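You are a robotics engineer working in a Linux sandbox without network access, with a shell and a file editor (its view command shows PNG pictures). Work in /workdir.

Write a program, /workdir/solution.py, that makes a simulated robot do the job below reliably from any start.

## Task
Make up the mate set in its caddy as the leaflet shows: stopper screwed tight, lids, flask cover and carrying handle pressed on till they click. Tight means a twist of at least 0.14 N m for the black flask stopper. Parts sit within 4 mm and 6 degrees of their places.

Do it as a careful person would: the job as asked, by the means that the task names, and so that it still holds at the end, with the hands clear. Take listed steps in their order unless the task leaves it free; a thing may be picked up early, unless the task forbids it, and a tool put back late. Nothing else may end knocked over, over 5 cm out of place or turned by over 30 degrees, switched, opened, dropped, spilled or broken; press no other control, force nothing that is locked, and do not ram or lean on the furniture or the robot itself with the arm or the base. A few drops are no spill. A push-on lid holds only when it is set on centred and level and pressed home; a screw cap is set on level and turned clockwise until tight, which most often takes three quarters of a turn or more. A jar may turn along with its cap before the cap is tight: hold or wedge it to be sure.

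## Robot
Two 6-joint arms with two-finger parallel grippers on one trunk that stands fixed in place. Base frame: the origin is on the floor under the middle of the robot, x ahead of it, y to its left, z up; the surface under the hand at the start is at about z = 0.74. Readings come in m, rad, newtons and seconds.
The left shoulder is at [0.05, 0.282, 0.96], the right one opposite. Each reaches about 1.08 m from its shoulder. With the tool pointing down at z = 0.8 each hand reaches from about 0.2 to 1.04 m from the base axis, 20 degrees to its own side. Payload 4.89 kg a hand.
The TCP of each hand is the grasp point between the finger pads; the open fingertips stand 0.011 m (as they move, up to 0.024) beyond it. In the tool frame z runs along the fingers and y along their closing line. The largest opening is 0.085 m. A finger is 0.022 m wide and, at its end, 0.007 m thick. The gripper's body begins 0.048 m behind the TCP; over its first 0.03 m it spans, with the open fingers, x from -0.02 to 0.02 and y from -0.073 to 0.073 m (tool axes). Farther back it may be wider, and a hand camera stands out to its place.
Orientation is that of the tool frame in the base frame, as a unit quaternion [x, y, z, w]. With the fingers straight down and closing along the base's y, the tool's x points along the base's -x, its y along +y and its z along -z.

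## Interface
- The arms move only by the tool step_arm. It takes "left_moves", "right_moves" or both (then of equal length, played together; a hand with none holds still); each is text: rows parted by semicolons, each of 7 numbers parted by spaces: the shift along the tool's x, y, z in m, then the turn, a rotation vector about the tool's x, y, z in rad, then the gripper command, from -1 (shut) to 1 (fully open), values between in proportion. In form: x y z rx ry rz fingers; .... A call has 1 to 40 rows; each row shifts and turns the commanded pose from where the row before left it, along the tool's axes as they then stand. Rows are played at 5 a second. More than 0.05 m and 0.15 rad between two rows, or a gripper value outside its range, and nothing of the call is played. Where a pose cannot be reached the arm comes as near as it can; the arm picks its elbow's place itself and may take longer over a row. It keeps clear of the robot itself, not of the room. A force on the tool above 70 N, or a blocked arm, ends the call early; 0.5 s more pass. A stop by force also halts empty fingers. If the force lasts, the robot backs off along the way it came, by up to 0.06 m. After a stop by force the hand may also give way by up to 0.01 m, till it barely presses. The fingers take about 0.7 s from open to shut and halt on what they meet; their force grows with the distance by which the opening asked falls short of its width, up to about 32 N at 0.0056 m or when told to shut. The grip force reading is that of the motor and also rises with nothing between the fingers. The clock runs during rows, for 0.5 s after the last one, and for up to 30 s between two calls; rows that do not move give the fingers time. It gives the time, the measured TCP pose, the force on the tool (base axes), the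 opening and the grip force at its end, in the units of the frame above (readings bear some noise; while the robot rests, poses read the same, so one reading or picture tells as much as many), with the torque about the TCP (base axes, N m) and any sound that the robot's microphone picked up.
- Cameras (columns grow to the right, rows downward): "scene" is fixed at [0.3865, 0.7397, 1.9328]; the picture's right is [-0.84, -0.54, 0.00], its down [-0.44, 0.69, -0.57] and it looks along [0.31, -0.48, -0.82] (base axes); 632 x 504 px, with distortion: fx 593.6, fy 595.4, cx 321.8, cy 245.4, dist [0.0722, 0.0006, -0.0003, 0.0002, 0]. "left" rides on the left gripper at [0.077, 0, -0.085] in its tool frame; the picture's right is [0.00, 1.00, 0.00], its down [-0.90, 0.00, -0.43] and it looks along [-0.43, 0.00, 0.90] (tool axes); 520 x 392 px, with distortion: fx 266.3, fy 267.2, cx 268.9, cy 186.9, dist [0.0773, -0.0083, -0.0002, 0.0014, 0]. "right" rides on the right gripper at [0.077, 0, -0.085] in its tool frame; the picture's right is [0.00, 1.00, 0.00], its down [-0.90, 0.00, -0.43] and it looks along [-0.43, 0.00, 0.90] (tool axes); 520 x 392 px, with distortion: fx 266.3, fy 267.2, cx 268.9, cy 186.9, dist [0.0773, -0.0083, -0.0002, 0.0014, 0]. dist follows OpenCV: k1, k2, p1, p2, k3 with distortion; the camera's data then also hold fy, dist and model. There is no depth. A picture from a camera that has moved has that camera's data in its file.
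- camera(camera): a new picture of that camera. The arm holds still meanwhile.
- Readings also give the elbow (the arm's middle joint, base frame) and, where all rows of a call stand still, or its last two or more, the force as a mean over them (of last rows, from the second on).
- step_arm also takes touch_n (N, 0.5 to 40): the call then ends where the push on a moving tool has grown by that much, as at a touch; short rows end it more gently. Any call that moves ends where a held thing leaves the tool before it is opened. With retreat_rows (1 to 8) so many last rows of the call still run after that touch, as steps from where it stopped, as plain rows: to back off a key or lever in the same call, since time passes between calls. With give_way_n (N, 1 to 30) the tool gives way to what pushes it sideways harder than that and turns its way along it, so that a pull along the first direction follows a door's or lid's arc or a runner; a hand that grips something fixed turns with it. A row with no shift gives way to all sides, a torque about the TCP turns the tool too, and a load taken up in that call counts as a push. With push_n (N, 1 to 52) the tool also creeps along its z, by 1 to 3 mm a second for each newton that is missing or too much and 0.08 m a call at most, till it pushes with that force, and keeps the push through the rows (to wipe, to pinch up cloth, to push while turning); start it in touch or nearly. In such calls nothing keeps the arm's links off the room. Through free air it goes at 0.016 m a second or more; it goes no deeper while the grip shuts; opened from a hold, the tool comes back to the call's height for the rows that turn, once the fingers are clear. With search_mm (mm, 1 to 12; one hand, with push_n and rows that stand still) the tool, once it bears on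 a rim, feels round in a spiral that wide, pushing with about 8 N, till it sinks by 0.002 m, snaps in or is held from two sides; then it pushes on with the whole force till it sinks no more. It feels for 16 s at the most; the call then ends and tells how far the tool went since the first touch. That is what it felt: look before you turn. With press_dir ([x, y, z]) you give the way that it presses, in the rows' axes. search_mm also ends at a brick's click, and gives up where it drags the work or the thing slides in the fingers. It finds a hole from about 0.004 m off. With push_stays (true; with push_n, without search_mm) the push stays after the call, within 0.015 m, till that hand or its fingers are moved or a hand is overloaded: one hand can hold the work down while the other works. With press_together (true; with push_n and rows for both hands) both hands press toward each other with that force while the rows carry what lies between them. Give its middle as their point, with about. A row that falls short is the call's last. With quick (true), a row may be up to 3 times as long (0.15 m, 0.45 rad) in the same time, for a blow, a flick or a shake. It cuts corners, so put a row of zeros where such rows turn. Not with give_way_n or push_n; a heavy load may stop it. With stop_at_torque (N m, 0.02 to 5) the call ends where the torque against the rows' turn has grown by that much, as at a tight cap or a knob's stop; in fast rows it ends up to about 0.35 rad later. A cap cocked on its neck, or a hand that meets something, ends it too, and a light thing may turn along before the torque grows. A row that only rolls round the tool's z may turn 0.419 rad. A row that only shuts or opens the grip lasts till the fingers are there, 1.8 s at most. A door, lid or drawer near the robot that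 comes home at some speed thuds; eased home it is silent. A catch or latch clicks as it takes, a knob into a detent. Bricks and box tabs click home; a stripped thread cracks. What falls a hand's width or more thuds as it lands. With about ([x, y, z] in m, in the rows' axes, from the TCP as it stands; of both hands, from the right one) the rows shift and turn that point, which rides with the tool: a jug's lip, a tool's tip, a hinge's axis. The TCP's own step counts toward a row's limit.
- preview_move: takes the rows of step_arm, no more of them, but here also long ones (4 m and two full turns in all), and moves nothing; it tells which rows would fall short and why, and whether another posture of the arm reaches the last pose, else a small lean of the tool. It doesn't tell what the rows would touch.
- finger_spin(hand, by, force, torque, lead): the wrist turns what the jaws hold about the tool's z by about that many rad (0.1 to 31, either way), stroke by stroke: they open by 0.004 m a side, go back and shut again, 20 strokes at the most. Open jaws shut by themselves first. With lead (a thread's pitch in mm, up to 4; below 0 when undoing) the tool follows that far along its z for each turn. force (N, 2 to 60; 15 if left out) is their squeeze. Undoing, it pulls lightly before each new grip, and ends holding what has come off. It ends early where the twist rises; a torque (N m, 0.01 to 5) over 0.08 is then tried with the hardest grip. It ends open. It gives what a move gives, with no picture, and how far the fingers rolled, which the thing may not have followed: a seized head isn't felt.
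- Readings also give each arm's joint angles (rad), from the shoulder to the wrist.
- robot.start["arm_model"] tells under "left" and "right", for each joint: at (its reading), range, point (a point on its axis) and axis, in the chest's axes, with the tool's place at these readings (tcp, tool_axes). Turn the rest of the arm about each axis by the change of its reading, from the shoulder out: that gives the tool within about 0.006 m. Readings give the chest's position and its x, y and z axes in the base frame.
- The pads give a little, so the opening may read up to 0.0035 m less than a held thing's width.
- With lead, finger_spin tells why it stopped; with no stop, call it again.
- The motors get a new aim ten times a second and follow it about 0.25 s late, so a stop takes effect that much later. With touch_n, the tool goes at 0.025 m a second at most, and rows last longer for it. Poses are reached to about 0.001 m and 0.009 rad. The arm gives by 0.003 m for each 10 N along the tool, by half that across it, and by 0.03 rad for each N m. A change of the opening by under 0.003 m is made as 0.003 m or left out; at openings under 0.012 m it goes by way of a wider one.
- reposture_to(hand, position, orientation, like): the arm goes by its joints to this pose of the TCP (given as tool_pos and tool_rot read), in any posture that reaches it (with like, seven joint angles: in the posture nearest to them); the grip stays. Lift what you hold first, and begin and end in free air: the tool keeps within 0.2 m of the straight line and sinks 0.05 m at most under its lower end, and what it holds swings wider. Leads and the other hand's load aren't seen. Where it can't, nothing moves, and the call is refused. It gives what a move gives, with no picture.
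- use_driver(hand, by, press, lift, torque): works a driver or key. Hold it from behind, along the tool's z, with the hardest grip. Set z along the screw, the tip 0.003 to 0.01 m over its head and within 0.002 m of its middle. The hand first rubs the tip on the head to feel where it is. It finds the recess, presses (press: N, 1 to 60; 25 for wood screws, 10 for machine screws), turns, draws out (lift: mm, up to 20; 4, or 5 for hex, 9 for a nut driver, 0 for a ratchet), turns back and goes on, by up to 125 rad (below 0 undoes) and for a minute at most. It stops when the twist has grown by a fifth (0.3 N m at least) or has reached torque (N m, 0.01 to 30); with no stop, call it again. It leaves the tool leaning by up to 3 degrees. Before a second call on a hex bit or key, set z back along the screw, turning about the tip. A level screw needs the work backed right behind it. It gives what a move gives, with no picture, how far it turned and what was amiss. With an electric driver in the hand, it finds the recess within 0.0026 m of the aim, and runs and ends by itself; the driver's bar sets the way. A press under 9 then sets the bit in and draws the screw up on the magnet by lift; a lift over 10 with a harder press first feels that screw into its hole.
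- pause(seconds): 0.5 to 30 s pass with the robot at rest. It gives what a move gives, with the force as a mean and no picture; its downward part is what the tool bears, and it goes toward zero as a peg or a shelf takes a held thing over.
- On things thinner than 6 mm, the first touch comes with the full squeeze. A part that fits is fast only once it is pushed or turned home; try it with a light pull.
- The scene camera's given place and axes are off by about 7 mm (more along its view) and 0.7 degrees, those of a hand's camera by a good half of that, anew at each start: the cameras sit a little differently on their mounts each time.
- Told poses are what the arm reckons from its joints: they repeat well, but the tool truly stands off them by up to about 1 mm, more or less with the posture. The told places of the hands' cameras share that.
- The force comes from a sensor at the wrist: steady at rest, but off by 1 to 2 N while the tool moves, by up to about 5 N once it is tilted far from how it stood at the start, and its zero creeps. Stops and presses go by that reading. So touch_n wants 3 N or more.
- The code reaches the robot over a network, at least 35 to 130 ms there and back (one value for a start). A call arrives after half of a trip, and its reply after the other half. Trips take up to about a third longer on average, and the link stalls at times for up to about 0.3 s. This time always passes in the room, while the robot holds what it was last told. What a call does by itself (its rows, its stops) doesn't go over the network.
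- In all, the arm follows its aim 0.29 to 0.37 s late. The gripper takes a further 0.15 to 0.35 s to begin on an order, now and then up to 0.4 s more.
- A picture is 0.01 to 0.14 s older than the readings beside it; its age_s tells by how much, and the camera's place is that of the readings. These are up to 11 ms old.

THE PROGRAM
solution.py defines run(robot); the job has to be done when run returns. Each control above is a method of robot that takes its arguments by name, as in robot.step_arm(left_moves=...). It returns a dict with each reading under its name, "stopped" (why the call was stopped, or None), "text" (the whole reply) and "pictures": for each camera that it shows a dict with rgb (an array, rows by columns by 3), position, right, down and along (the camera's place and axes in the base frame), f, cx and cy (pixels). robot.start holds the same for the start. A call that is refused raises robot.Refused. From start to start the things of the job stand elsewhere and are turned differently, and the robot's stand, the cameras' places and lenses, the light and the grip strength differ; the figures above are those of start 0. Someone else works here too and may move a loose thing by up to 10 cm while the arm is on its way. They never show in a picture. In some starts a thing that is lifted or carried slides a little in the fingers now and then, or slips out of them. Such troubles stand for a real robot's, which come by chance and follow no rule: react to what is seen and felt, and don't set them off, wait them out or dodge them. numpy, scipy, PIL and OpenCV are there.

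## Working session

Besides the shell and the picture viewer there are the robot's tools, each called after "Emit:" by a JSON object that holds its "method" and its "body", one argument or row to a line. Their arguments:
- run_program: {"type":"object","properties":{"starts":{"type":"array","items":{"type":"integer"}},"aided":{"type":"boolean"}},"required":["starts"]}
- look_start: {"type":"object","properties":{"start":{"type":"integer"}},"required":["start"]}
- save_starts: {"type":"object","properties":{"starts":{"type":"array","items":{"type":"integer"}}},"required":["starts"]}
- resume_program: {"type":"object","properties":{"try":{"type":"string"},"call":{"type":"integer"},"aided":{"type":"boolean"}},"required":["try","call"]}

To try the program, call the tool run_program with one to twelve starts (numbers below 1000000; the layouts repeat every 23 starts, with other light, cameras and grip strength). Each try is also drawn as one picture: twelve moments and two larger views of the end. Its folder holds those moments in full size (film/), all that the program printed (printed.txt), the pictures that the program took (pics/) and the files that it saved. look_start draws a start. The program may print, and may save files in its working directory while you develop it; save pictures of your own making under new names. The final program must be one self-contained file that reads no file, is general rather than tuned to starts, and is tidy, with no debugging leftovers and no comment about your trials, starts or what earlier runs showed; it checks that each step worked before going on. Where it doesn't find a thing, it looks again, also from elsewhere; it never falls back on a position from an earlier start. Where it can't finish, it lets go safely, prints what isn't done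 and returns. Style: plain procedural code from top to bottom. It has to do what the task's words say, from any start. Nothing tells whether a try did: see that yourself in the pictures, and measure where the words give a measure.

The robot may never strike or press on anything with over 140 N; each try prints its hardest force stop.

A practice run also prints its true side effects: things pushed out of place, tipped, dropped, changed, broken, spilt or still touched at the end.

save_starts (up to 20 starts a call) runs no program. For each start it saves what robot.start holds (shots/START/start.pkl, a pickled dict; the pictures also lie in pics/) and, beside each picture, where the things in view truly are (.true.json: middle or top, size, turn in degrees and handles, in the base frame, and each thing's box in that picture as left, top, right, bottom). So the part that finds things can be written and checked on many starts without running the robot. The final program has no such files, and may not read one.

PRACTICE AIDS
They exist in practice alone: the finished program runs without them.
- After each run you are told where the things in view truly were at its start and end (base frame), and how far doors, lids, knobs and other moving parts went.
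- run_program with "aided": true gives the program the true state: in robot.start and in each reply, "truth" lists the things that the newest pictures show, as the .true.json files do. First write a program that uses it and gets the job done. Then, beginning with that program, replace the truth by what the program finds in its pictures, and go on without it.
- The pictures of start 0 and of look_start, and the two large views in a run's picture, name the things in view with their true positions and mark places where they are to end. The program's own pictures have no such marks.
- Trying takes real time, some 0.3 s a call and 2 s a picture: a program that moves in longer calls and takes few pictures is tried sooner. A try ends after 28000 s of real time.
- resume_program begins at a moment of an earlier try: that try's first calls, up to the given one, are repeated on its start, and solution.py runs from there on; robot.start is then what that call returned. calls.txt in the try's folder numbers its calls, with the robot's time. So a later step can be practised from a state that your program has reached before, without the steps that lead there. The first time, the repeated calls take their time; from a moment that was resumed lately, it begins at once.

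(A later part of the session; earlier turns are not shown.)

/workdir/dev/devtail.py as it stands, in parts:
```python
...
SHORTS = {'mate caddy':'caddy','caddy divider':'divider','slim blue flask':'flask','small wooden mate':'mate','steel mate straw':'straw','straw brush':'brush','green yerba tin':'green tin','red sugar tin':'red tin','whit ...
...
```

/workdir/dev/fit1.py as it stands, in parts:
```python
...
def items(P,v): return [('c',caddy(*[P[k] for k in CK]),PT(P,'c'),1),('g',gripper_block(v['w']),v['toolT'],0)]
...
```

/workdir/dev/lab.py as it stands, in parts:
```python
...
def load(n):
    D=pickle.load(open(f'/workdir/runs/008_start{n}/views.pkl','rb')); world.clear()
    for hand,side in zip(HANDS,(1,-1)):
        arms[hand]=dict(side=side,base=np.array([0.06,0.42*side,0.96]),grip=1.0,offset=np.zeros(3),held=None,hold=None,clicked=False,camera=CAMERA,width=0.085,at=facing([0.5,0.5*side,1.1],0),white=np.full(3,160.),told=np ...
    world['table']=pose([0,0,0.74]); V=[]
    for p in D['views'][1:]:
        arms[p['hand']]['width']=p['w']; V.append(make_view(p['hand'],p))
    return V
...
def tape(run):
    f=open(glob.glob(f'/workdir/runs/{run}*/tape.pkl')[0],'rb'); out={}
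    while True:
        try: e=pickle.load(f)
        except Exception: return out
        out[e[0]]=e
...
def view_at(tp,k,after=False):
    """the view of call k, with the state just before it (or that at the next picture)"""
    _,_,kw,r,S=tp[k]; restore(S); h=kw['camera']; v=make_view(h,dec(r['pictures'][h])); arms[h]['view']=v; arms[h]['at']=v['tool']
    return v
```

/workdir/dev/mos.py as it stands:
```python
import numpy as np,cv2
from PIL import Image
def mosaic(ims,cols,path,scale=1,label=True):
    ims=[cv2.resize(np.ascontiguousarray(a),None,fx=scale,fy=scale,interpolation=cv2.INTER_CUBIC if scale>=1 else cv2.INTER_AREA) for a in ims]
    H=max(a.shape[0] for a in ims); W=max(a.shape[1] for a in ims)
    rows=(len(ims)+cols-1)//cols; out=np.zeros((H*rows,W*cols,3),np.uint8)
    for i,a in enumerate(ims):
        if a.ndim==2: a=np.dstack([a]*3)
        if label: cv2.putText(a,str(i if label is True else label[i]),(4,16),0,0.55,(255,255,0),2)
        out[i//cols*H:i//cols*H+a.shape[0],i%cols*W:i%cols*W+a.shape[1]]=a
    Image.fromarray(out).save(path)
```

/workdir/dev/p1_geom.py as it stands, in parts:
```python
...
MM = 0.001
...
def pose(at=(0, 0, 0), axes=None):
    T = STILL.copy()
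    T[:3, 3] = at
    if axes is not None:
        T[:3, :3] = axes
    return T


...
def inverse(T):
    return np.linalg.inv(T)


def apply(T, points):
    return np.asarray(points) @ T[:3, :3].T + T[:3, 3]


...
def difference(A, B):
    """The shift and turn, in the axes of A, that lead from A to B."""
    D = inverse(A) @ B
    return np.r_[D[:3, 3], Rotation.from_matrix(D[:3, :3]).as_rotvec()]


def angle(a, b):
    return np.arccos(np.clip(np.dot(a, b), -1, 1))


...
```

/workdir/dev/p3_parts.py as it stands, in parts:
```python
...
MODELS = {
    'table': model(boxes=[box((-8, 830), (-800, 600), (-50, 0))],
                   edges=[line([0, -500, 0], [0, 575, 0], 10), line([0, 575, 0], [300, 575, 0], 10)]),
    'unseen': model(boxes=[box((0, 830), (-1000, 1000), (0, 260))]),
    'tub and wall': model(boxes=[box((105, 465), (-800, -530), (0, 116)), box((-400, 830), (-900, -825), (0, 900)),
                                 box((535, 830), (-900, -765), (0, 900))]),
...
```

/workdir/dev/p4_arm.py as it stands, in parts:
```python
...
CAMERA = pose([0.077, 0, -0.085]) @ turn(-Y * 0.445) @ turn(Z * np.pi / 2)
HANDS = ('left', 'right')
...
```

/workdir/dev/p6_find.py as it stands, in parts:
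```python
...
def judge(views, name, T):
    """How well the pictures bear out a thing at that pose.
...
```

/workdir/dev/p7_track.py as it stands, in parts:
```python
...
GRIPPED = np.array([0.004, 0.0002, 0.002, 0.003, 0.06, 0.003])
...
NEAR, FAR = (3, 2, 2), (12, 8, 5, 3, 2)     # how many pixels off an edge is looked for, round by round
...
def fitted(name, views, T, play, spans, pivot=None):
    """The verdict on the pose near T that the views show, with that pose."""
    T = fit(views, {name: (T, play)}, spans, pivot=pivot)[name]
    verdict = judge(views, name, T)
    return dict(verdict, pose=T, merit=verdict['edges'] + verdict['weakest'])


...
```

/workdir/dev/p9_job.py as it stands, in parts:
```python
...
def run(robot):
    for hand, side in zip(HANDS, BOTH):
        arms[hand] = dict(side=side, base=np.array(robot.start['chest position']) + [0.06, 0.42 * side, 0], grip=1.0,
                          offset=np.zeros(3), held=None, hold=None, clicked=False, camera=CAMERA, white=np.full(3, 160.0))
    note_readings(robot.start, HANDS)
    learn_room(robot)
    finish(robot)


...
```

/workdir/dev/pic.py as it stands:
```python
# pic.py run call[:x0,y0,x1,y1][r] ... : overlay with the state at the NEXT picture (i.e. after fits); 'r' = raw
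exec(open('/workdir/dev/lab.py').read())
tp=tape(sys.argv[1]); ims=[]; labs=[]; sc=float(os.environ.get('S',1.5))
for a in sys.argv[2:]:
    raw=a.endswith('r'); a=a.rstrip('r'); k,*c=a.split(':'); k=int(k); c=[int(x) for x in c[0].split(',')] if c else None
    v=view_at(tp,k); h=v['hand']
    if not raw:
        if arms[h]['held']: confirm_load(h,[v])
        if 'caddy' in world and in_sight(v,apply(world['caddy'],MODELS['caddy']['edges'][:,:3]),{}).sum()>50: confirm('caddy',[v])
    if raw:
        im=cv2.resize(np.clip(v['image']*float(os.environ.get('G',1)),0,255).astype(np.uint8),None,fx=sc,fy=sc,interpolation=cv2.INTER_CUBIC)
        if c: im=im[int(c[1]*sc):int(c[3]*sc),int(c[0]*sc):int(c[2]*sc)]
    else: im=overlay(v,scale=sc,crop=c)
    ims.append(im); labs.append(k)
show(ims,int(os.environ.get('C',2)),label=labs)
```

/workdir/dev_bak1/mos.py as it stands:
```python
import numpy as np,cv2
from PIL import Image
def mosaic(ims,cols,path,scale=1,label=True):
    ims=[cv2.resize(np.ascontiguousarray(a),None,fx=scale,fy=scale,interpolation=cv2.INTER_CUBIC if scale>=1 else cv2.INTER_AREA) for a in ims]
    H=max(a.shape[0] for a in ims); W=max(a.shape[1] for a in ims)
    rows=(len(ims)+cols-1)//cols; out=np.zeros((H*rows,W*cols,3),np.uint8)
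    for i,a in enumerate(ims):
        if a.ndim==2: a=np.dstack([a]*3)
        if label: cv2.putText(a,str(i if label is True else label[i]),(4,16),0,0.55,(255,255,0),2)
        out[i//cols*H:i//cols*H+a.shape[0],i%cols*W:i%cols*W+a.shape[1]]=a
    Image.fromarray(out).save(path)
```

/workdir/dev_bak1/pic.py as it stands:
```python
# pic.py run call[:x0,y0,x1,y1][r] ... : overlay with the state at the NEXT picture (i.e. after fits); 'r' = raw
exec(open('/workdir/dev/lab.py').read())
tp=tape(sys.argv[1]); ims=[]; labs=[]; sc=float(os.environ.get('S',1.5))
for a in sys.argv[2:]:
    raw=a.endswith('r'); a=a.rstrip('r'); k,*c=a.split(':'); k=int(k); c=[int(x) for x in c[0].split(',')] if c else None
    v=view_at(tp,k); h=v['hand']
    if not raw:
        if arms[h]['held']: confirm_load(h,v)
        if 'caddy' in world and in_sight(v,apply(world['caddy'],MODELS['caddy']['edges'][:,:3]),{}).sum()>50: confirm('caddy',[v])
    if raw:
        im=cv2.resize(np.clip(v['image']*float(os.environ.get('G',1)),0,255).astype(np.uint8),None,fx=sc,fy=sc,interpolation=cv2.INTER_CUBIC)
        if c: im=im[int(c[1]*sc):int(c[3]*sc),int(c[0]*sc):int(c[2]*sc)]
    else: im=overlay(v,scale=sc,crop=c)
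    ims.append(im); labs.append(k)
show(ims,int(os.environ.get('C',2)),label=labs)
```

```bash
cd /workdir; cat dev/devtail.py; cat dev/lab.py
```

```text
# ================================================================ DEV
import pickle, sys, time, traceback, copy, os
np.set_printoptions(precision=1, suppress=True, linewidth=200)
DEV = dict(calls=0, file=None, t=0, pics=0, robot=None, truth=None)


def log(*a):
    text = ' '.join('%.1f' % v if isinstance(v, float) else str(v) for v in a)
    if DEV['file']:
        DEV['file'].write(text + '\n'); DEV['file'].flush()
    else:
        print(text)


def dev_state():
    return dict(world=dict(world), packed=dict(packed), arms={h: {k: v for k, v in a.items() if k != 'view'} for h, a in arms.items()},
                extra={k: copy.deepcopy(globals()[k]) for k in globals().get('DEV_EXTRA', ())}, calls=DEV['calls'])


def dev_checkpoint(label):
    log('==== %s call %d t %.0f' % (label, DEV['calls'], DEV['t']))
    if DEV['file']:
        pickle.dump(dev_state(), open('state_%d.pkl' % DEV['calls'], 'wb'))


def dev_verdict(what, name, A, B, v, axes=STILL):
    c = MODELS[name]['centre']
    d = axes[:3, :3].T @ (apply(B, c) - apply(A, c)) * 1000
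    r = np.degrees(axes[:3, :3].T @ Rotation.from_matrix(B[:3, :3] @ A[:3, :3].T).as_rotvec())
    log('  %s %s' % (what, name), d, r, 'n%d e%.0f w%.0f c%.0f' % (v['count'], v['edges'] * 100, v['weakest'] * 100, v['colour'] * 100))


def dev_plan(p):
    t, l = world[p['name']] @ p['take'], p['leave'] @ p['grip']
    log('plan', p['name'], p['hand'], 'pitch %.0f lean %.0f/%.0f roll %.0f/%.0f open %.0f/%.0f room %.1f/%.1f' % (
        np.degrees(angle(p['grip'][:3, 2], -Z)), np.degrees(angle(t[:3, 2], -Z)), np.degrees(angle(l[:3, 2], -Z)),
        np.degrees(joints(p['hand'], t)[5]), np.degrees(joints(p['hand'], l)[5]), p['opening'] * 1000, p['parting'] * 1000,
        p['room'][0] * 1000, p['room'][1] * 1000), 'to', p['leave'][:3, 3] * 1000)


def dev_report(views):
    for hand in HANDS:
        log('mount', hand, difference(CAMERA, arms[hand]['camera']) * 1000)
    for name in FIXTURES + LOOSE:
        if name not in world:
            log(name, 'MISSING'); continue
        T = world[name]; c = apply(T, MODELS[name]['centre']); v = judge(best_views(views, c, 4), name, T)
        log(' ', name, c * 1000, 'y%.0f T%.0f' % (np.degrees(heading(T)), np.degrees(angle(T[:3, 2], Z))),
            'n%d e%.0f w%.0f c%.0f' % (v['count'], v['edges'] * 100, v['weakest'] * 100, v['colour'] * 100))


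def dev_truth(name):
    T = world[name]; c = apply(T, MODELS[name]['centre']); C = world['caddy']
    things = DEV['truth']['things'] if isinstance(DEV['truth'], dict) else DEV['truth']
    if not things:
        return
    mine = [t for t in things if SHORTS.get(t['name']) == name.rstrip(' 123')]
    if not mine:
        return
    t = min(mine, key=lambda t: np.linalg.norm(t['centre'] - c))
    k = [t for t in things if t['name'] == 'mate caddy']
    if k:
        C = flat(*k[0]['centre'][:2], 0.74, np.radians(k[0]['yaw'])) @ pose([0, 0.0105, 0])
    log('  TRUTH', t['name'], apply(inverse(C), t['centre']) * 1000, 'T', t['tilt'], 'ftz', t.get('foot_top_z'), 'est-true', (c - t['centre']) * 1000)


DEV_EXTRA = ('done',)
SHORTS = {'mate caddy':'caddy','caddy divider':'divider','slim blue flask':'flask','small wooden mate':'mate','steel mate straw':'straw','straw brush':'brush','green yerba tin':'green tin','red sugar tin':'red tin','white pourer':'pourer','black flask stopper':'stopper','steel flask cover':'cover','green tin lid':'green lid','red tin lid':'red lid'}


def dev_true(name, T):
    c = apply(T, MODELS[name]['centre'])
    things = DEV['truth']['things'] if isinstance(DEV['truth'], dict) else DEV['truth']
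    mine = [t for t in things or () if SHORTS.get(t['name']) == name.rstrip(' 123')]
    if mine:
        t = min(mine, key=lambda t: np.linalg.norm(t['centre'] - c))
        return 'est-true %s T%.0f/%d' % ((c - t['centre']) * 1000, np.degrees(angle(T[:3, 2], Z)), t['tilt'])
    return ''


def dev_held(hand, T):
    text = dev_true(arms[hand]['held'], T)
    if text: log('     held', text)


def dev_rest(name):
    log('     rest', name, apply(world[name], MODELS[name]['centre']) * 1000, dev_true(name, world[name]))


def dev_truth_host(name):
    text = dev_true(name, world[name])
    if text: log('     host', name, text)


def dev_twist():
    things = DEV['truth']['things'] if isinstance(DEV['truth'], dict) else DEV['truth']
    log('   truth', [(t['name'][-7:], t['yaw'], t.get('foot_top_z')) for t in things or () if ('flask' in t['name'] and 'cover' not in t['name'])])


class Spy:
    def __init__(self, robot):
        self.robot, self.start, self.Refused = robot, robot.start, robot.Refused
        self.tape = open('tape.pkl', 'wb')
        self.save('start', {}, robot.start)

    def save(self, name, kw, reply):
        r = dict(reply)
        r['pictures'] = {c: dict(p, rgb=cv2.imencode('.png', p['rgb'])[1]) for c, p in (reply.get('pictures') or {}).items()} if name in ('camera', 'start') else {}
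        pickle.dump((DEV['calls'], name, kw, r, dev_state() if name == 'camera' else None), self.tape); self.tape.flush()

    def __getattr__(self, name):
        def call(**kw):
            DEV['calls'] += 1
            try:
                reply = getattr(self.robot, name)(**kw)
            except self.robot.Refused as e:
                log('#%d REFUSED' % DEV['calls'], name, str(e)); raise
            self.save(name, kw, reply)
            DEV['t'] = reply.get('t', DEV['t'])
            if name == 'camera':
                log('#%d pic %s' % (DEV['calls'], kw['camera']))
                DEV['truth'] = reply.get('truth')
                return reply
            hand = kw.get('hand') or ('left' if 'left_moves' in kw else 'right')
            opts = {k: v for k, v in kw.items() if not k.endswith('_moves') and k not in ('press_dir', 'hand')}
            extra = [l for l in reply['text'].split('\n') if l and not l.startswith(('left_', 'right_', 't:', 'chest', 'truth')) and 'joints allow' not in l and not l.startswith(('hardest press', 'stops so far'))]
            extra = [l.split('; the commanded')[0].replace('the force on the tool changed by as much as was asked', 'touch').replace('stopped in row', 'stop').replace(' (left hand)', '').replace(' (right hand)', '') for l in extra]
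            if opts or extra or reply['stopped']:
                log('#%d t%.0f %s %s' % (DEV['calls'], DEV['t'], name[:4], hand[0]), opts, 'F', np.array(reply[hand + '_force']),
                    'M', np.array(reply[hand + '_moment']) * 100, 'w%.1f' % (reply[hand + '_gripper_width'] * 1000), ' | '.join(extra)[:400])
            return reply
        return call


real_run = run


def run(robot):
    DEV['file'] = open('log.txt', 'w')
    t0 = time.process_time()
    try:
        if RESUME:
            S = pickle.load(open(RESUME, 'rb'))
            world.update(S['world']); packed.update(S['packed']); arms.update(S['arms']); DEV['calls'] = S['calls']
            for k, v in S['extra'].items():
                globals()[k].clear(); (globals()[k].update if isinstance(v, (dict, set)) else globals()[k].extend)(v)
            for a in arms.values():
                a.setdefault('clicked', False)
            spy = Spy(robot)
            if 'left_tool_pos' in robot.start:
                note_readings(robot.start, HANDS)
            for h in HANDS:
                look(spy, h)
            ENTRY(spy)
        else:
            real_run(Spy(robot))
    except Exception:
        log(traceback.format_exc()); print(traceback.format_exc()[-500:])
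    log('END t %.0f cpu %.0f' % (DEV['t'], time.process_time() - t0))
    print('t %.0f cpu %.0f packed %d troubles %d' % (DEV['t'], time.process_time() - t0, len(packed), open('log.txt').read().count('TROUBLE')))
# dev helpers: load the sources and saved surveys
import pickle,sys,time,glob,json
sys.path.insert(0,'/workdir/dev'); sys.path.insert(0,'/workdir')
for f in sorted(glob.glob('/workdir/dev/p[0-9]_*.py')): exec(compile(open(f).read(),f,'exec'))
exec(open('/workdir/dev/devtail.py').read())
from mos import mosaic
import os
def truth(i):
    d={}
    for c in ['scene','left','right']:
        for t in json.load(open(f'/workdir/shots/{i%23}/pics/000_{c}.true.json'))['things']: d[(t['name'],tuple(t['centre']))]=t
    return list(d.values())
SHORT={'mate caddy':'caddy','caddy divider':'divider','slim blue flask':'flask','small wooden mate':'mate','steel mate straw':'straw','straw brush':'brush','green yerba tin':'green tin','red sugar tin':'red tin','white pourer':'pourer','black flask stopper':'stopper','steel flask cover':'cover','green tin lid':'green lid','red tin lid':'red lid'}
SURV=[23,24,25,27,29,30,33,34,35,43,44,45]
def load(n):
    D=pickle.load(open(f'/workdir/runs/008_start{n}/views.pkl','rb')); world.clear()
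    for hand,side in zip(HANDS,(1,-1)):
        arms[hand]=dict(side=side,base=np.array([0.06,0.42*side,0.96]),grip=1.0,offset=np.zeros(3),held=None,hold=None,clicked=False,camera=CAMERA,width=0.085,at=facing([0.5,0.5*side,1.1],0),white=np.full(3,160.),told=np.eye(4))
    world['table']=pose([0,0,0.74]); V=[]
    for p in D['views'][1:]:
        arms[p['hand']]['width']=p['w']; V.append(make_view(p['hand'],p))
    return V
def overlay(v,things=None,scale=2,crop=None,pads=True):
    im=cv2.resize(np.clip(v['image'],0,255).astype(np.uint8),None,fx=scale,fy=scale,interpolation=cv2.INTER_CUBIC)
    al={**world,**v['loads'],**(things or {})}; S=[]
    for name,T in (things or al).items():
        if 'kind' in MODELS[name]: S.append(edge_marks(v,MODELS[name],T,al)[1])
    if pads: S.append(edge_marks(v,pads_model(v['width']),v['tool'],None)[1])
    S=np.vstack(S)
    for u in S: cv2.circle(im,tuple(np.round(((u+0.5)*scale-0.5)*16).astype(int)),11,(0,255,255),-1,cv2.LINE_AA,4)
    if crop=='auto' and len(S):
        a=np.maximum(S.min(0)-12,0)*scale; b=(S.max(0)+12)*scale; im=im[int(a[1]):int(b[1]),int(a[0]):int(b[0])]
    elif crop and crop!='auto': im=im[int(crop[1]*scale):int(crop[3]*scale),int(crop[0]*scale):int(crop[2]*scale)]
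    return im
def show(ims,cols=2,path='a',label=True): mosaic(ims,cols,f'/workdir/v/{path}.png',label=label)
np.set_printoptions(precision=1,suppress=True,linewidth=170)

def dec(p): return dict(p,rgb=cv2.imdecode(p['rgb'],1))
def tape(run):
    f=open(glob.glob(f'/workdir/runs/{run}*/tape.pkl')[0],'rb'); out={}
    while True:
        try: e=pickle.load(f)
        except Exception: return out
        out[e[0]]=e
def restore(S):
    world.clear(); world.update(S['world']); world.pop('beyond',None); world['table']=world['table'] if world['table'][0,3] else pose([0.611,0.05,0.74]); packed.clear(); packed.update(S['packed'] if isinstance(S['packed'],dict) else {}); arms.clear(); arms.update(copy.deepcopy(S['arms']))
def view_at(tp,k,after=False):
    """the view of call k, with the state just before it (or that at the next picture)"""
    _,_,kw,r,S=tp[k]; restore(S); h=kw['camera']; v=make_view(h,dec(r['pictures'][h])); arms[h]['view']=v; arms[h]['at']=v['tool']
    return v
```

```bash
cd /workdir/dev; export OMP_NUM_THREADS=1 OPENBLAS_NUM_THREADS=1; cat > /tmp/t1.py <<'E'
exec(open('/workdir/dev/lab.py').read())
tp=tape('022_start23')
t=tp[190][3]['truth']; t=t['things'] if isinstance(t,dict) else t
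for x in t: 
    if 'green' in x['name'] or 'caddy' in x['name']: print(x)
E
python /tmp/t1.py; ls -la /workdir/runs/*/tape.pkl | awk '{print $5/1e6, $9}' | tr '\n' ';'; sed -n 1,200p p6_find.py | grep -n "def judge" -A32
```

```text
{'name': 'mate caddy', 'centre': [0.752, 0.043, 0.768], 'size': [0.313, 0.101, 0.056], 'yaw': 90.0, 'tilt': 0, 'foot_top_z': [0.74, 0.796]}
{'name': 'caddy divider', 'centre': [0.742, -0.025, 0.781], 'size': [0.006, 0.069, 0.066], 'yaw': -89.0, 'tilt': 0, 'foot_top_z': [0.748, 0.814]}
{'name': 'caddy divider', 'centre': [0.742, 0.044, 0.781], 'size': [0.006, 0.069, 0.066], 'yaw': -90.0, 'tilt': 0, 'foot_top_z': [0.748, 0.814]}
{'name': 'caddy divider', 'centre': [0.741, 0.112, 0.781], 'size': [0.006, 0.069, 0.066], 'yaw': -90.0, 'tilt': 0, 'foot_top_z': [0.748, 0.814]}
{'name': 'green yerba tin', 'centre': [0.741, 0.012, 0.864], 'size': [0.057, 0.057, 0.076], 'yaw': -165.0, 'tilt': 4, 'foot_top_z': [0.824, 0.905]}
{'name': 'green tin lid', 'centre': [0.664, -0.148, 0.764], 'size': [0.058, 0.058, 0.037], 'yaw': 5.0, 'tilt': 13, 'foot_top_z': [0.737, 0.792]}
20.0632 /workdir/runs/009_start16/tape.pkl;15.492 /workdir/runs/009_start27/tape.pkl;19.4603 /workdir/runs/010_start13/tape.pkl;8.67643 /workdir/runs/010_start16/tape.pkl;33.7457 /workdir/runs/011_start13/tape.pkl;38.4214 /workdir/runs/011_start16/tape.pkl;22.9074 /workdir/runs/011_start18/tape.pkl;2.78083 /workdir/runs/012_start13/tape.pkl;4.21652 /workdir/runs/013_start13/tape.pkl;27.5498 /workdir/runs/014_start13/tape.pkl;2.33233 /workdir/runs/015_start13/tape.pkl;84.1063 /workdir/runs/016_start49/tape.pkl;54.9647 /workdir/runs/016_start51/tape.pkl;22.6593 /workdir/runs/016_start54/tape.pkl;34.4782 /workdir/runs/016_start55/tape.pkl;83.461 /workdir/runs/016_start60/tape.pkl;79.7148 /workdir/runs/016_start63/tape.pkl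;15.2073 /workdir/runs/018_start70/tape.pkl;12.3723 /workdir/runs/018_start71/tape.pkl;10.5101 /workdir/runs/018_start75/tape.pkl;15.1685 /workdir/runs/018_start79/tape.pkl;13.1686 /workdir/runs/018_start80/tape.pkl;9.00779 /workdir/runs/018_start84/tape.pkl;12.0253 /workdir/runs/018_start88/tape.pkl;13.4867 /workdir/runs/018_start89/tape.pkl;44.932 /workdir/runs/019_start23/tape.pkl;39.9518 /workdir/runs/019_start30/tape.pkl;90.2868 /workdir/runs/019_start51/tape.pkl;91.7428 /workdir/runs/019_start71/tape.pkl;61.3279 /workdir/runs/019_start75/tape.pkl;57.6803 /workdir/runs/019_start79/tape.pkl;61.8571 /workdir/runs/019_start80/tape.pkl;40.8791 /workdir/runs/019_start89/tape.pkl;0.843562 /workdir/runs/020_start23/tape.pkl;0.972896 /workdir/runs/021_start23/tape.pkl;81.0505 /workdir/runs/022_start23/tape.pkl;48.1265 /workdir/runs/022_start35/tape.pkl;46.5558 /workdir/runs/022_start44/tape.pkl;56.7316 /workdir/runs/022_start45/tape.pkl;60.8568 /workdir/runs/022_start51/tape.pkl;50.9084 /workdir/runs/022_start71/tape.pkl;78.3129 /workdir/runs/022_start75/tape.pkl;52.0894 /workdir/runs/022_start88/tape.pkl;21:def judge(views, name, T):
22-    """How well the pictures bear out a thing at that pose.
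23-
24-    Gives the number of its edge points in sight, the share of them that lie on an edge, the share of its skin that
25-    has the right colour, and the evidence of both together.
26-    """
27-    m, edges, matches, weights, ways = MODELS[name], [[]], [[]], [[]], [np.zeros((0, 2))]
28-    for view in views:
29-        things = {**world, **view['loads'], name: T}
30-        _, spots, normals = edge_marks(view, m, T, things)
31-        apart = np.unique(spots // 3 @ [1, 1000], return_index=True)[1]
32-        camera, spots, normals = camera_of(view), spots[apart], normals[apart]
33-        blur = np.clip(0.25 / np.linalg.norm(apply(T, m['centre']) - camera[:3, 3]), 0.9, 1.6) + 0.5 * (m['kind'] == 'board')
34-        offsets, clear = nearest_edges(view, spots, normals, 2 if blur < 1.2 else 3)
35-        edges.append(clear * np.exp(-0.5 * (offsets / blur) ** 2))
36-        ways.append(normals @ camera[:2, :2].T)
37-        points, colours, square = skin_marks(view, m, T, things)
38-        matches.append(suits(view, points, colours))
39-        weights.append(square)
40-    edges, matches, weights, ways = map(np.concatenate, (edges, matches, weights, ways))
41-    facing_each = (ways @ np.array([compass(a)[:2] for a in circle(12) / 2]).T) ** 4
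42-    return dict(count=len(edges), edges=edges.sum() / (len(edges) + 1), colour=(matches @ weights + 1) / (weights.sum() + 2),
43-                weakest=((edges @ facing_each + 0.5) / (facing_each.sum(0) + 1)).min(),
44-                evidence=(edges - 0.35).sum() + 1.5 * (matches - 0.5) @ weights)
45-
46-
47-def table_edge():
48-    return world['table'][0, 3]
49-
50-
51-def ground(points):
52-    """The height of the table or of the board on it under each point."""
53-    heights = np.full(points.shape[:-1], world['table'][2, 3])
```

```bash
cd /workdir/dev; export OMP_NUM_THREADS=1 OPENBLAS_NUM_THREADS=1; cat > x35.py <<'E'
# builds /tmp/loads.pkl: episodes of load pictures with truth
exec(open('/workdir/dev/lab.py').read())
eps=[]
for d in sorted(glob.glob('/workdir/runs/01[689]_*')+glob.glob('/workdir/runs/022_*')):
    run=os.path.basename(d); tp=tape(run); cur={}
    for k in sorted(tp):
        _,name,kw,r,S=tp[k]
        if name!='camera':
            if r.get('stopped'):
                for e in cur.values(): e['touched']=True
            continue
        for h in HANDS:
            if h in cur and S['arms'][h]['held']!=cur[h]['name']: del cur[h]
        h=kw['camera']; n=S['arms'][h]['held']
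        if not n: continue
        if h not in cur: cur[h]=dict(run=run,name=n,hand=h,hold=S['arms'][h]['hold'],looks=[],touched=False); eps.append(cur[h])
        t=r.get('truth'); t=(t['things'] if isinstance(t,dict) else t) or []
        mine=[x for x in t if SHORTS.get(x['name'])==n.rstrip(' 123') or (n=='handle' and 'handle' in x['name'])]
        c=apply(S['arms'][h]['at']@S['arms'][h]['hold'],MODELS[n]['centre'])
        tr=min(mine,key=lambda x:np.linalg.norm(x['centre']-c)) if mine else None
        cur[h]['looks'].append(dict(k=k,e=tp[k][:3]+(dict(pictures=r['pictures']),S),truth=tr,touched=cur[h]['touched']))
pickle.dump(eps,open('/tmp/loads.pkl','wb')); print(len(eps),sum(len(e['looks']) for e in eps))
E
time python x35.py; cat > x36.py <<'E'
# baseline: truth in the tool frame against the hold as gripped
exec(open('/workdir/dev/lab.py').read())
eps=pickle.load(open('/tmp/loads.pkl','rb')); by=collections.defaultdict(list)
for e in eps:
    for L in e['looks']:
        if not L['truth'] or L['touched']: continue
        p=L['e'][3]['pictures'][e['hand']]; u,_,v=np.linalg.svd(np.column_stack([p['right'],p['down'],p['along']])); tool=pose(p['position'],u@v)@inverse(CAMERA)
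        T=tool@e['hold']; d=tool[:3,:3].T@(apply(T,MODELS[e['name']]['centre'])-L['truth']['centre'])*1000
        by[e['name'].rstrip(' 123').replace('green ','').replace('red ','')].append(np.r_[d,np.degrees(angle(T[:3,2],Z))-L['truth']['tilt'],np.degrees(angle(tool[:3,2],-Z))])
        if np.abs(d).max()>3.5 or abs(by[e['name'].rstrip(' 123').replace('green ','').replace('red ','')][-1][3])>3:
            if e['name'] not in ('handle',): print(e['run'],L['k'],e['name'],d,'T%.0f/%d lean %.0f'%(np.degrees(angle(T[:3,2],Z)),L['truth']['tilt'],np.degrees(angle(tool[:3,2],-Z))))
for n,a in by.items():
    a=np.array(a); print(n,len(a),'median',np.median(a,0),'p80',np.percentile(np.abs(a-np.median(a,0)),80,axis=0))
E
python x36.py > /tmp/o36.txt; wc -l /tmp/o36.txt; tail -12 /tmp/o36.txt; head -n -12 /tmp/o36.txt | awk '{k=$1" "$3" "$4; if(k!=p) print; p=k}' | head -70
```

```text
335 1026
57 /tmp/o36.txt
caddy 44 median [-0.4  0.1 -0.6 -0.5  0.3] p80 [0.9 1.  0.8 0.7 0.2]
divider 197 median [-0.5  0.4  0.   0.1  0.8] p80 [1.  1.1 0.8 0.3 0.6]
tin 128 median [-0.2  0.3 -0.6  0.1 14.1] p80 [ 1.4  1.1  1.1  0.5 17.8]
mate 54 median [-0.   0.4 -0.6  0.2  0.3] p80 [1.  1.  1.  0.2 0.2]
flask 58 median [-0.1  0.1 -1.   0.2  0.4] p80 [ 1.1  1.2  1.1  0.4 24.9]
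stopper 60 median [-0.4  0.4  0.1 -0.   1.6] p80 [ 0.9  1.5  1.   0.5 27.4]
pourer 142 median [-0.3  0.  -0.2  0.   0.8] p80 [ 1.2  1.1  0.9  0.5 18.5]
lid 78 median [-0.4  0.   0.3 -0.1  0.8] p80 [1.  1.2 1.  0.7 1.4]
cover 36 median [-0.3  0.5 -0.1 -0.5  0.6] p80 [1.  1.1 0.6 0.6 0.7]
straw 52 median [-1.   0.2  0.4  0.1  1.2] p80 [1.3 0.9 4.  0.4 1.3]
brush 30 median [-0.3  0.4  0.3  0.   0.9] p80 [1.1 0.8 1.  0.4 0.8]
handle 6 median [ 3.4 -0.9 -4.3  0.3  0.5] p80 [0.9 1.1 0.5 0.5 0.2]
016_start54 79 divider 2 [-1.2  0.2 -5.1] T1/1 lean 1
016_start55 96 divider 3 [ 0.1 -1.2 -5.2] T1/1 lean 1
019_start23 77 divider 2 [-0.8  0.2 -5.7] T1/1 lean 1
019_start51 363 pourer 2 [-2.2  0.4  0.5] T0/6 lean 20
019_start51 455 straw [-3.6  1.   4.8] T0/0 lean 0
019_start51 457 straw [-1.6  0.3  4.4] T3/3 lean 3
019_start51 460 straw [-1.8  0.2  5. ] T3/3 lean 3
019_start51 563 straw [8.3 0.7 4.5] T0/0 lean 0
019_start51 565 straw [10.3  0.   4.4] T0/0 lean 0
019_start51 568 straw [9.7 0.6 4.2] T1/1 lean 0
019_start51 741 straw [-3.1  0.4  4.9] T0/0 lean 0
019_start51 743 straw [-0.8  0.5  4.1] T2/2 lean 2
019_start51 746 straw [-1.6 -0.1  4.3] T3/4 lean 4
019_start71 113 divider 2 [-1.1  1.5 -0.2] T0/180 lean 0
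019_start71 449 flask [ 1.1 -0.4 -4.3] T1/3 lean 61
019_start71 666 straw [-3.3  0.2  3.8] T0/0 lean 0
019_start71 668 straw [-3.4  0.8  4.9] T1/1 lean 1
019_start71 671 straw [-3.   0.5  4.1] T2/2 lean 2
019_start79 520 straw [-1.1  0.1  3.5] T0/0 lean 0
019_start80 217 green tin [-5.9 -0.3  5.4] T90/90 lean 41
019_start80 593 straw [-1.8  0.   5.1] T0/0 lean 0
019_start80 595 straw [-2.2  0.6  4.6] T2/2 lean 2
019_start80 598 straw [-1.6 -0.1  5.1] T3/3 lean 3
019_start89 74 divider 2 [ -1.3   1.  -59.3] T0/0 lean 0
022_start23 85 caddy [-1.1  0.2 -7.7] T0/1 lean 0
022_start23 142 divider 2 [-2.1  0.7 -3.7] T1/1 lean 1
022_start23 304 green tin [-1.9  0.3 -5.1] T0/0 lean 0
022_start51 333 pourer 2 [-1.3  0.2  0.9] T0/6 lean 20
022_start71 196 green tin [-2.6  1.7  4.3] T90/90 lean 50
022_start75 100 divider 3 [-1.3 -1.  -6.4] T0/0 lean 0
real	0m4.195s
user	0m2.261s
sys	0m1.699s
```

```bash
cd /workdir/dev; export OMP_NUM_THREADS=1 OPENBLAS_NUM_THREADS=1; cat > x37.py <<'E'
# trials for each load picture, from the hold as gripped: x37.py part(0|1)
exec(open('/workdir/dev/lab.py').read())
eps=pickle.load(open('/tmp/loads.pkl','rb')); out=[]
FIRM=np.array([0.0004,0.0002,0.0004,0.003,0.004,0.003]); SLID=np.array([0.0002,0.0002,0.002,0.003,0.003,0.003]); SWUNG=np.array([0.0002,0.0002,0.0005,0.003,0.1,0.003])
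TR=[(0,FIRM,NEAR),(2.5,SLID,NEAR),(5,SLID,NEAR),(8,SLID,NEAR),(11,SLID,FAR),(0,SWUNG,FAR),(0,GRIPPED,NEAR),(0,GRIPPED,FAR),(6,GRIPPED,FAR)]
for i,e in enumerate(eps):
    if i%2!=int(sys.argv[1]) or (e['name']=='straw' and e['run']<'022'): continue
    for j,L in enumerate(e['looks']):
        if not L['truth']: continue
        h,n=e['hand'],e['name']; S=L['e'][4]; S['arms'][h]['hold']=e['hold']
        v=view_at({0:L['e']},0); tool=v['tool']; c=MODELS[n]['centre']; rows=[]
        def err(T): return np.r_[tool[:3,:3].T@(apply(T,c)-L['truth']['centre'])*1000,np.degrees(angle(T[:3,2],Z))-L['truth']['tilt']]
        for slide,play,spans in TR:
            t=fitted(n,[v],tool@pose(Z*slide*MM)@e['hold'],play,spans,tool)
            rows.append(dict(t,err=err(t['pose']),change=difference(tool,t['pose']@inverse(e['hold']))))
        out.append(dict(run=e['run'],k=L['k'],name=n,j=j,touched=L['touched'],err0=err(tool@e['hold']),v0=judge([v],n,tool@e['hold']),rows=rows,lean=np.degrees(angle(tool[:3,2],-Z))))
pickle.dump(out,open('/tmp/tr%s.pkl'%sys.argv[1],'wb'))
E
time (python x37.py 0 & python x37.py 1; wait)
```

```text
real	0m49.319s
user	1m27.206s
sys	0m6.300s
```

```bash
cd /workdir/dev; cat > x38.py <<'E'
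import pickle,numpy as np,collections
np.set_printoptions(precision=1,suppress=True,linewidth=200)
D=pickle.load(open('/tmp/tr0.pkl','rb'))+pickle.load(open('/tmp/tr1.pkl','rb'))
size=lambda e: np.sqrt(e[0]**2+e[1]**2+(0.5*e[2])**2+(0.7*e[3])**2)
D=[d for d in D if d['name']!='handle' and abs(d['err0'][3])<90]
good=[d for d in D if size(d['err0'])<2.3]; bad=[d for d in D if size(d['err0'])>=2.3]
print(len(good),len(bad))
def gain(d,ks): 
    k=max(ks,key=lambda k:d['rows'][k]['merit']); return d['rows'][k]['merit']-d['rows'][0]['merit'],k
for lab,ks in (('slid',[1,2,3,4]),('swung',[5]),('loose',[6,7,8])):
    g=np.array([gain(d,ks)[0] for d in good]); print(lab,'gain on unmoved: pct 50 80 90 95 99 max',np.round(np.percentile(g,[50,80,90,95,99,100]),2).tolist())
for k in range(9): print(k,'rms err on unmoved',np.round(np.sqrt(np.mean([d['rows'][k]['err']**2 for d in good],0)),2).tolist())
print('none',np.round(np.sqrt(np.mean([d['err0']**2 for d in good],0)),2).tolist())
seen=set()
for d in bad:
    if size(d['err0'])<3.0: continue
    s=''
    for ks in ([1,2,3,4],[5],[6,7,8]):
        g,k=gain(d,ks); s+=' | %d %+.2f %s'%(k,g,d['rows'][k]['err'])
    print(d['run'][:3]+d['run'][9:],d['k'],d['name'],'t' if d['touched'] else '',d['err0'],'m%.2f'%d['rows'][0]['merit'],s)
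E
python x38.py | cut -c1-190 | head -120
```

```text
863 71
slid gain on unmoved: pct 50 80 90 95 99 max [-0.02, 0.0, 0.01, 0.02, 0.1, 0.84]
swung gain on unmoved: pct 50 80 90 95 99 max [0.01, 0.05, 0.09, 0.12, 0.2, 0.85]
loose gain on unmoved: pct 50 80 90 95 99 max [0.03, 0.1, 0.15, 0.18, 0.28, 0.84]
0 rms err on unmoved [0.84, 0.85, 0.8, 0.43]
1 rms err on unmoved [0.85, 0.85, 1.54, 0.43]
2 rms err on unmoved [0.84, 0.85, 4.79, 0.43]
3 rms err on unmoved [0.85, 0.84, 7.4, 0.43]
4 rms err on unmoved [0.86, 0.86, 8.79, 0.43]
5 rms err on unmoved [1.07, 0.85, 0.83, 1.04]
6 rms err on unmoved [1.02, 0.85, 1.04, 0.85]
7 rms err on unmoved [1.11, 0.85, 1.12, 1.28]
8 rms err on unmoved [1.33, 0.85, 2.74, 2.01]
none [0.84, 0.84, 0.82, 0.43]
01654 102 divider 2 t [ -1.8   0.3 -11.9   0.7] m0.40  | 3 +1.14 [-1.7  0.3  0.1  0.7] | 5 +0.00 [  0.7   0.3 -11.8   0.5] | 8 +0.78 [-1.8  0.3 -4.3 -1.1]
01654 105 divider 2 t [ -1.8  -0.  -11.9   1. ] m0.48  | 4 +1.01 [-1.7 -0.   0.2  0.9] | 5 +0.02 [  0.8   0.  -11.8  -4.1] | 8 +0.66 [-1.6 -0.  -4.5 -2.5]
01654 162 divider 2 t [ -1.2   0.5 -12.1   1.4] m0.70  | 4 +0.88 [-1.1  0.5 -0.2  1.3] | 5 -0.14 [  1.4   0.5 -12.   -3.7] | 8 +0.74 [-0.9  0.4 -4.8 -2.1]
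01654 165 divider 2 t [ -1.6   1.  -11.4   1.4] m0.50  | 4 +1.04 [-1.5  1.   0.7  1.3] | 5 -0.03 [  1.    1.  -11.3  -3.8] | 8 +0.63 [-1.4  1.  -4.  -2.2]
01654 222 divider 2 t [ -1.1   0.1 -17.3   1.6] m0.74  | 4 +0.37 [-1.   0.1 -7.   1.5] | 5 +0.00 [ -1.    0.1 -16.9   1.4] | 8 +0.36 [  0.1   0.1 -10.5  -5.3]
01654 225 divider 2 t [ -1.7   0.4 -17.6   1.4] m0.67  | 4 +0.16 [-1.7  0.4 -7.4  1.4] | 5 -0.00 [ -1.6   0.3 -17.1   1.3] | 8 +0.47 [-0.5  0.3 -6.3 -1.9]
01655 99 divider 3  [ 0.2 -1.  -5.9 -0.4] m0.79  | 4 +0.49 [ 0.  -0.9 -0.1 -0.4] | 5 +0.00 [-0.  -0.9 -6.9 -0.4] | 8 +0.53 [-0.1 -0.9 -0.5  0.4]
01655 124 divider 3 t [-1.3 -1.  -5.1  1.5] m0.68  | 2 +0.74 [-1.  -1.   0.3  1.3] | 5 +0.43 [ 0.7 -0.9 -6.2  0. ] | 8 +0.79 [-0.6 -1.   0.2  0.7]
01655 127 divider 3 t [-0.8 -1.3 -5.2  1.3] m0.70  | 2 +0.62 [-0.6 -1.3  0.2  1.2] | 5 +0.21 [ 1.2 -1.2 -6.4 -2.1] | 8 +0.68 [-0.1 -1.3  0.1  0.5]
01655 149 divider 3 t [-0.8  0.1 -5.1  3.4] m0.53  | 2 +0.52 [-0.7  0.1  0.4  3.4] | 5 +0.68 [ 2.1  0.2 -6.3 -0.4] | 8 +1.09 [0.7 0.1 0.1 1.1]
01923 80 divider 2  [-0.7  0.3 -6.6  0.5] m0.83  | 4 +0.51 [-1.   0.3  0.   0.4] | 5 +0.21 [ 0.   0.3 -6.6  2.1] | 8 +0.69 [-1.6  0.3  0.  -0.5]
01951 363 pourer 2  [-2.2  0.4  0.5 -5.8] m0.99  | 1 +0.02 [-2.2  0.4  1.2 -5.8] | 5 +0.00 [-2.1  0.3  0.7 -5.7] | 7 +0.35 [-1.2  0.4 -1.2 -0.9]
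01951 365 pourer 2  [-0.8 -1.   1.1  4. ] m1.22  | 1 +0.03 [-0.8 -1.1  1.9  4. ] | 5 -0.04 [-0.5 -1.1  1.3  4.7] | 7 +0.29 [ 0.7 -1.  -0.9 -0.7]
01971 303 green tin  [-2.8  1.2  1.   0. ] m0.97  | 1 -0.39 [-2.9  1.   3.7  0.1] | 5 +0.38 [-2.8  0.9 -0.4  0.7] | 7 +0.42 [-2.5  1.  -0.9  0.5]
01971 452 flask  [ 0.9  0.2 -4.4  2.8] m0.50  | 2 +0.11 [0.9 0.1 0.9 2.9] | 5 +0.39 [ 2.2  0.2 -3.9  0.2] | 7 +1.17 [-1.   0.2 -1.8  0.2]
01980 476 pourer 2  [ 3.  -0.8 -0.7  0.3] m1.35  | 1 -0.01 [ 3.  -0.9 -0.5  0.3] | 5 +0.01 [ 3.2 -0.9 -0.7 -0.5] | 7 +0.02 [ 3.5 -0.9 -1.2 -0.4]
01989 74 divider 2  [ -1.3   1.  -59.3   0. ] m0.30  | 2 +0.35 [ -1.4   1.1 -53.4   0. ] | 5 +0.55 [ -3.3   1.1 -58.5   4.4] | 7 +0.60 [ -3.1   1.1 -58.8   4.5]
02223 190 green tin  [ 2.9 -0.4  0.6  0.8] m1.58  | 4 +0.00 [ 2.9 -0.4  0.7  0.8] | 5 +0.13 [-0.1 -0.3 -1.3 -2.6] | 7 +0.13 [-0.  -0.3 -1.2 -2.9]
02223 281 green tin t [-0.5 -0.6 -2.1 -4.4] m1.19  | 4 -0.12 [-0.7 -0.6 -0.4 -4.4] | 5 +0.06 [ -3.9  -0.5  -4.5 -10.6] | 8 +0.39 [-4.8 -0.5 -2.8 -8.6]
02235 371 pourer 1 t [ 1.3  1.4 -0.6 -8.6] m1.04  | 1 +0.04 [ 1.3  1.4  0.5 -8.7] | 5 -0.00 [ 1.2  1.4 -0.5 -8.8] | 8 +0.12 [-1.   1.5  5.3 -8.2]
02235 377 pourer 1 t [ 2.1  1.3 -0.7  4.9] m1.21  | 1 +0.04 [2.  1.3 0.3 4.9] | 5 -0.03 [ 1.9  1.3 -0.6  4.6] | 8 +0.13 [0.2 1.3 3.3 3.2]
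02245 378 pourer 1 t [ 1.4 -0.4  0.3 -3.8] m1.30  | 1 -0.06 [ 1.4 -0.5  2.5 -3.8] | 5 +0.09 [ 2.1 -0.4  0.5 -4.6] | 7 +0.26 [ 2.  -0.5 -0.8 -1.2]
02251 311 pourer 1 t [ 1.4  1.6  0.  -3.6] m1.41  | 1 -0.03 [ 1.4  1.6  0.7 -3.6] | 5 -0.01 [ 1.6  1.6  0.2 -3.4] | 7 +0.14 [ 1.6  1.6 -1.2 -0.7]
02275 594 red lid  [-3.   1.5 -0.4 -0.5] m0.70  | 4 +0.32 [-3.   1.5  1.5 -0.4] | 5 +0.61 [-2.1  1.5 -0.   2.7] | 7 +0.91 [-0.7  1.6 -0.4 -0.6]
02288 407 pourer 2 t [-0.9  0.4 -0.3 -6.2] m1.46  | 1 -0.03 [-1.   0.4  0.7 -6.2] | 5 -0.02 [-0.6  0.4 -0.3 -6.8] | 6 +0.15 [-0.2  0.4 -1.9 -1.7]
01979 416 pourer 2 t [-0.6  0.  -0.1 -5.3] m1.38  | 1 -0.02 [-0.6  0.   1.3 -5.3] | 5 +0.07 [ 0.1 -0.   0.1 -6.7] | 6 +0.22 [-0.3  0.  -1.3 -1.2]
01980 217 green tin  [-5.9 -0.3  5.4  0.1] m0.96  | 1 +0.08 [-6.  -0.4  4.6  0. ] | 5 +0.44 [ 3.2 -0.4  7.  19.6] | 7 +0.49 [-3.6 -0.5  0.8  2.2]
01980 219 green tin  [-3.2 -0.9  5.5  0.9] m0.67  | 4 +0.10 [-3.4 -0.8  4.4  0.9] | 5 +0.67 [ 5.7 -0.9  7.  20.1] | 7 +0.72 [-0.8 -1.   1.   3.6]
01980 498 pourer 2 t [-2.5 -1.2 -0.6 -1.7] m1.25  | 2 -0.06 [-2.6 -1.2  2.2 -1.7] | 5 +0.14 [-1.7 -1.2 -0.9 -2.4] | 7 +0.24 [-1.3 -1.3 -1.8 -2.6]
02223 85 caddy  [-1.1  0.2 -7.7 -0.7] m0.44  | 3 +1.08 [-1.1  0.1  0.5 -0.8] | 5 +0.06 [-0.5  0.3 -8.3  0.9] | 8 +1.09 [-1.2  0.1  0.4 -0.9]
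02223 304 green tin  [-1.9  0.3 -5.1  0.1] m0.80  | 2 +0.78 [-1.8  0.4 -0.5  0.1] | 5 +0.63 [-1.2  0.3 -1.4  0.4] | 8 +0.75 [-1.2  0.4 -0.8  0.3]
02251 333 pourer 2  [-1.3  0.2  0.9 -5.9] m1.00  | 1 -0.01 [-1.4  0.1  0.7 -5.9] | 5 +0.04 [-1.9  0.1  0.8 -4.7] | 7 +0.33 [-0.9  0.1 -1.2 -0.4]
02251 335 pourer 2  [-0.3 -1.   1.2  4.4] m1.25  | 1 +0.03 [-0.4 -1.1  0.7  4.4] | 5 +0.06 [-0.7 -1.1  1.   3.7] | 7 +0.21 [ 0.6 -1.  -1.4 -0.2]
02251 338 pourer 2  [-0.3 -1.3  1.6  4.5] m1.29  | 1 +0.03 [-0.4 -1.3  1.2  4.4] | 5 +0.06 [-0.6 -1.3  1.4  3.7] | 6 +0.28 [ 0.8 -1.3 -1.3 -0.6]
02271 196 green tin  [-2.6  1.7  4.3 -0.3] m0.73  | 4 +0.08 [-2.7  1.6  4.8 -0.2] | 5 +0.05 [-3.4  1.9  3.3  1.3] | 7 +0.61 [-1.1  1.6 -1.1  1.4]
02271 198 green tin  [-2.3  0.8  5.4 -0.5] m0.77  | 1 -0.02 [-2.3  0.8  5.4 -0.5] | 5 -0.13 [-9.3  1.  -0.6 10.4] | 7 +0.71 [ 0.2  0.7  0.6 -0. ]
02271 201 green tin  [-1.8  0.2  5.3 -0.6] m0.75  | 1 -0.00 [-1.8  0.2  5.4 -0.6] | 5 -0.11 [-8.6  0.5 -0.8 12.7] | 7 +0.69 [-0.1  0.1 -0.6  0.9]
02275 100 divider 3  [-1.3 -1.  -6.4  0.2] m0.86  | 4 +0.59 [-1.6 -1.  -0.6  0.3] | 5 +0.36 [-0.3 -1.  -7.6  1.8] | 8 +0.68 [-1.7 -1.  -0.9  1. ]
02275 102 divider 3  [-0.6  0.8 -6.1  0.2] m0.71  | 3 +0.61 [-0.8  0.9  0.8  0.1] | 5 +0.32 [ 0.7  0.8 -6.6  2.3] | 8 +0.63 [-1.   0.8  0.6 -0.6]
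02275 105 divider 3  [-1.1  1.  -6.4  0.1] m0.77  | 3 +0.51 [-1.3  1.   0.5  0. ] | 5 +0.14 [ 0.2  1.1 -6.9  2.3] | 8 +0.53 [-1.5  1.   0.4 -0.5]
```

```bash
cd /workdir/dev; export OMP_NUM_THREADS=1 OPENBLAS_NUM_THREADS=1; grep "packed straw" ../runs/022_start*/log.txt | cut -c1-120; cat >> x38.py <<'E'
by=collections.defaultdict(list)
for d in good: by[d['name'].rstrip(' 123')].append((gain(d,[6,7,8])[0],gain(d,[1,2,3,4])[0],d['rows'][0]['edges'],d['rows'][0]['colour']))
for n,a in by.items(): a=np.array(a); print(n,len(a),'loose',np.round(np.sort(a[:,0])[-4:],2).tolist(),'slid',np.round(np.sort(a[:,1])[-3:],2).tolist(),'min e',np.round(np.sort(a[:,2])[:3],2).tolist(),'min e+c',np.round(np.sort(a[:,2]+a[:,3])[:3],2).tolist())
E
python x38.py | tail -14; S=4 C=4 python pic.py 022_start45 262:200,60,340,220r 262:200,60,340,220 251:200,100,340,260r 251:200,100,340,260 | tail -1
```

```text
../runs/022_start35/log.txt:  packed straw [0. 0. 0.] [0. 0. 0.] n93 e66 w64 c62
../runs/022_start44/log.txt:  packed straw [0. 0. 0.] [0. 0. 0.] n94 e61 w60 c62
../runs/022_start45/log.txt:  packed straw [0. 0. 0.] [0. 0. 0.] n162 e32 w22 c58
../runs/022_start71/log.txt:  packed straw [0. 0. 0.] [0. 0. 0.] n94 e65 w64 c69
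../runs/022_start75/log.txt:  packed straw [0. 0. 0.] [0. 0. 0.] n121 e58 w55 c62
../runs/022_start88/log.txt:  packed straw [0. 0. 0.] [0. 0. 0.] n110 e62 w58 c64
02275 105 divider 3  [-1.1  1.  -6.4  0.1] m0.77  | 3 +0.51 [-1.3  1.   0.5  0. ] | 5 +0.14 [ 0.2  1.1 -6.9  2.3] | 8 +0.53 [-1.5  1.   0.4 -0.5]
caddy 43 loose [0.03, 0.04, 0.08, 0.84] slid [0.07, 0.08, 0.84] min e [0.41, 0.69, 0.7] min e+c [1.26, 1.45, 1.5]
divider 190 loose [0.18, 0.18, 0.18, 0.6] slid [0.03, 0.09, 0.58] min e [0.43, 0.58, 0.59] min e+c [1.23, 1.44, 1.44]
green tin 60 loose [0.08, 0.12, 0.22, 0.26] slid [0.03, 0.16, 0.24] min e [0.35, 0.39, 0.66] min e+c [1.26, 1.27, 1.27]
mate 54 loose [0.02, 0.02, 0.03, 0.03] slid [0.01, 0.01, 0.02] min e [0.72, 0.75, 0.75] min e+c [1.36, 1.39, 1.41]
stopper 57 loose [0.11, 0.12, 0.14, 0.14] slid [0.02, 0.02, 0.02] min e [0.5, 0.51, 0.51] min e+c [0.75, 1.01, 1.04]
pourer 140 loose [0.31, 0.35, 0.38, 0.52] slid [0.06, 0.06, 0.09] min e [0.56, 0.57, 0.59] min e+c [0.92, 0.93, 0.94]
flask 55 loose [0.04, 0.05, 0.06, 0.07] slid [0.01, 0.01, 0.02] min e [0.6, 0.62, 0.66] min e+c [1.16, 1.17, 1.2]
red tin 60 loose [0.12, 0.12, 0.14, 0.15] slid [0.01, 0.01, 0.01] min e [0.7, 0.7, 0.7] min e+c [1.26, 1.28, 1.29]
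green lid 37 loose [0.12, 0.13, 0.15, 0.2] slid [0.01, 0.01, 0.03] min e [0.58, 0.61, 0.61] min e+c [1.27, 1.28, 1.29]
red lid 42 loose [0.16, 0.16, 0.18, 0.18] slid [0.01, 0.02, 0.02] min e [0.57, 0.62, 0.62] min e+c [1.25, 1.28, 1.3]
cover 36 loose [0.07, 0.19, 0.2, 0.22] slid [0.0, 0.01, 0.02] min e [0.58, 0.6, 0.65] min e+c [1.25, 1.3, 1.31]
brush 28 loose [0.18, 0.19, 0.19, 0.19] slid [0.05, 0.05, 0.09] min e [0.57, 0.62, 0.62] min e+c [1.17, 1.18, 1.19]
straw 61 loose [0.14, 0.19, 0.25, 0.26] slid [0.18, 0.23, 0.24] min e [0.6, 0.64, 0.64] min e+c [1.1, 1.18, 1.18]
  near caddy [ 0.   0.3 -0. ] [-0. -0.  0.] n333 e71 w68 c84
```

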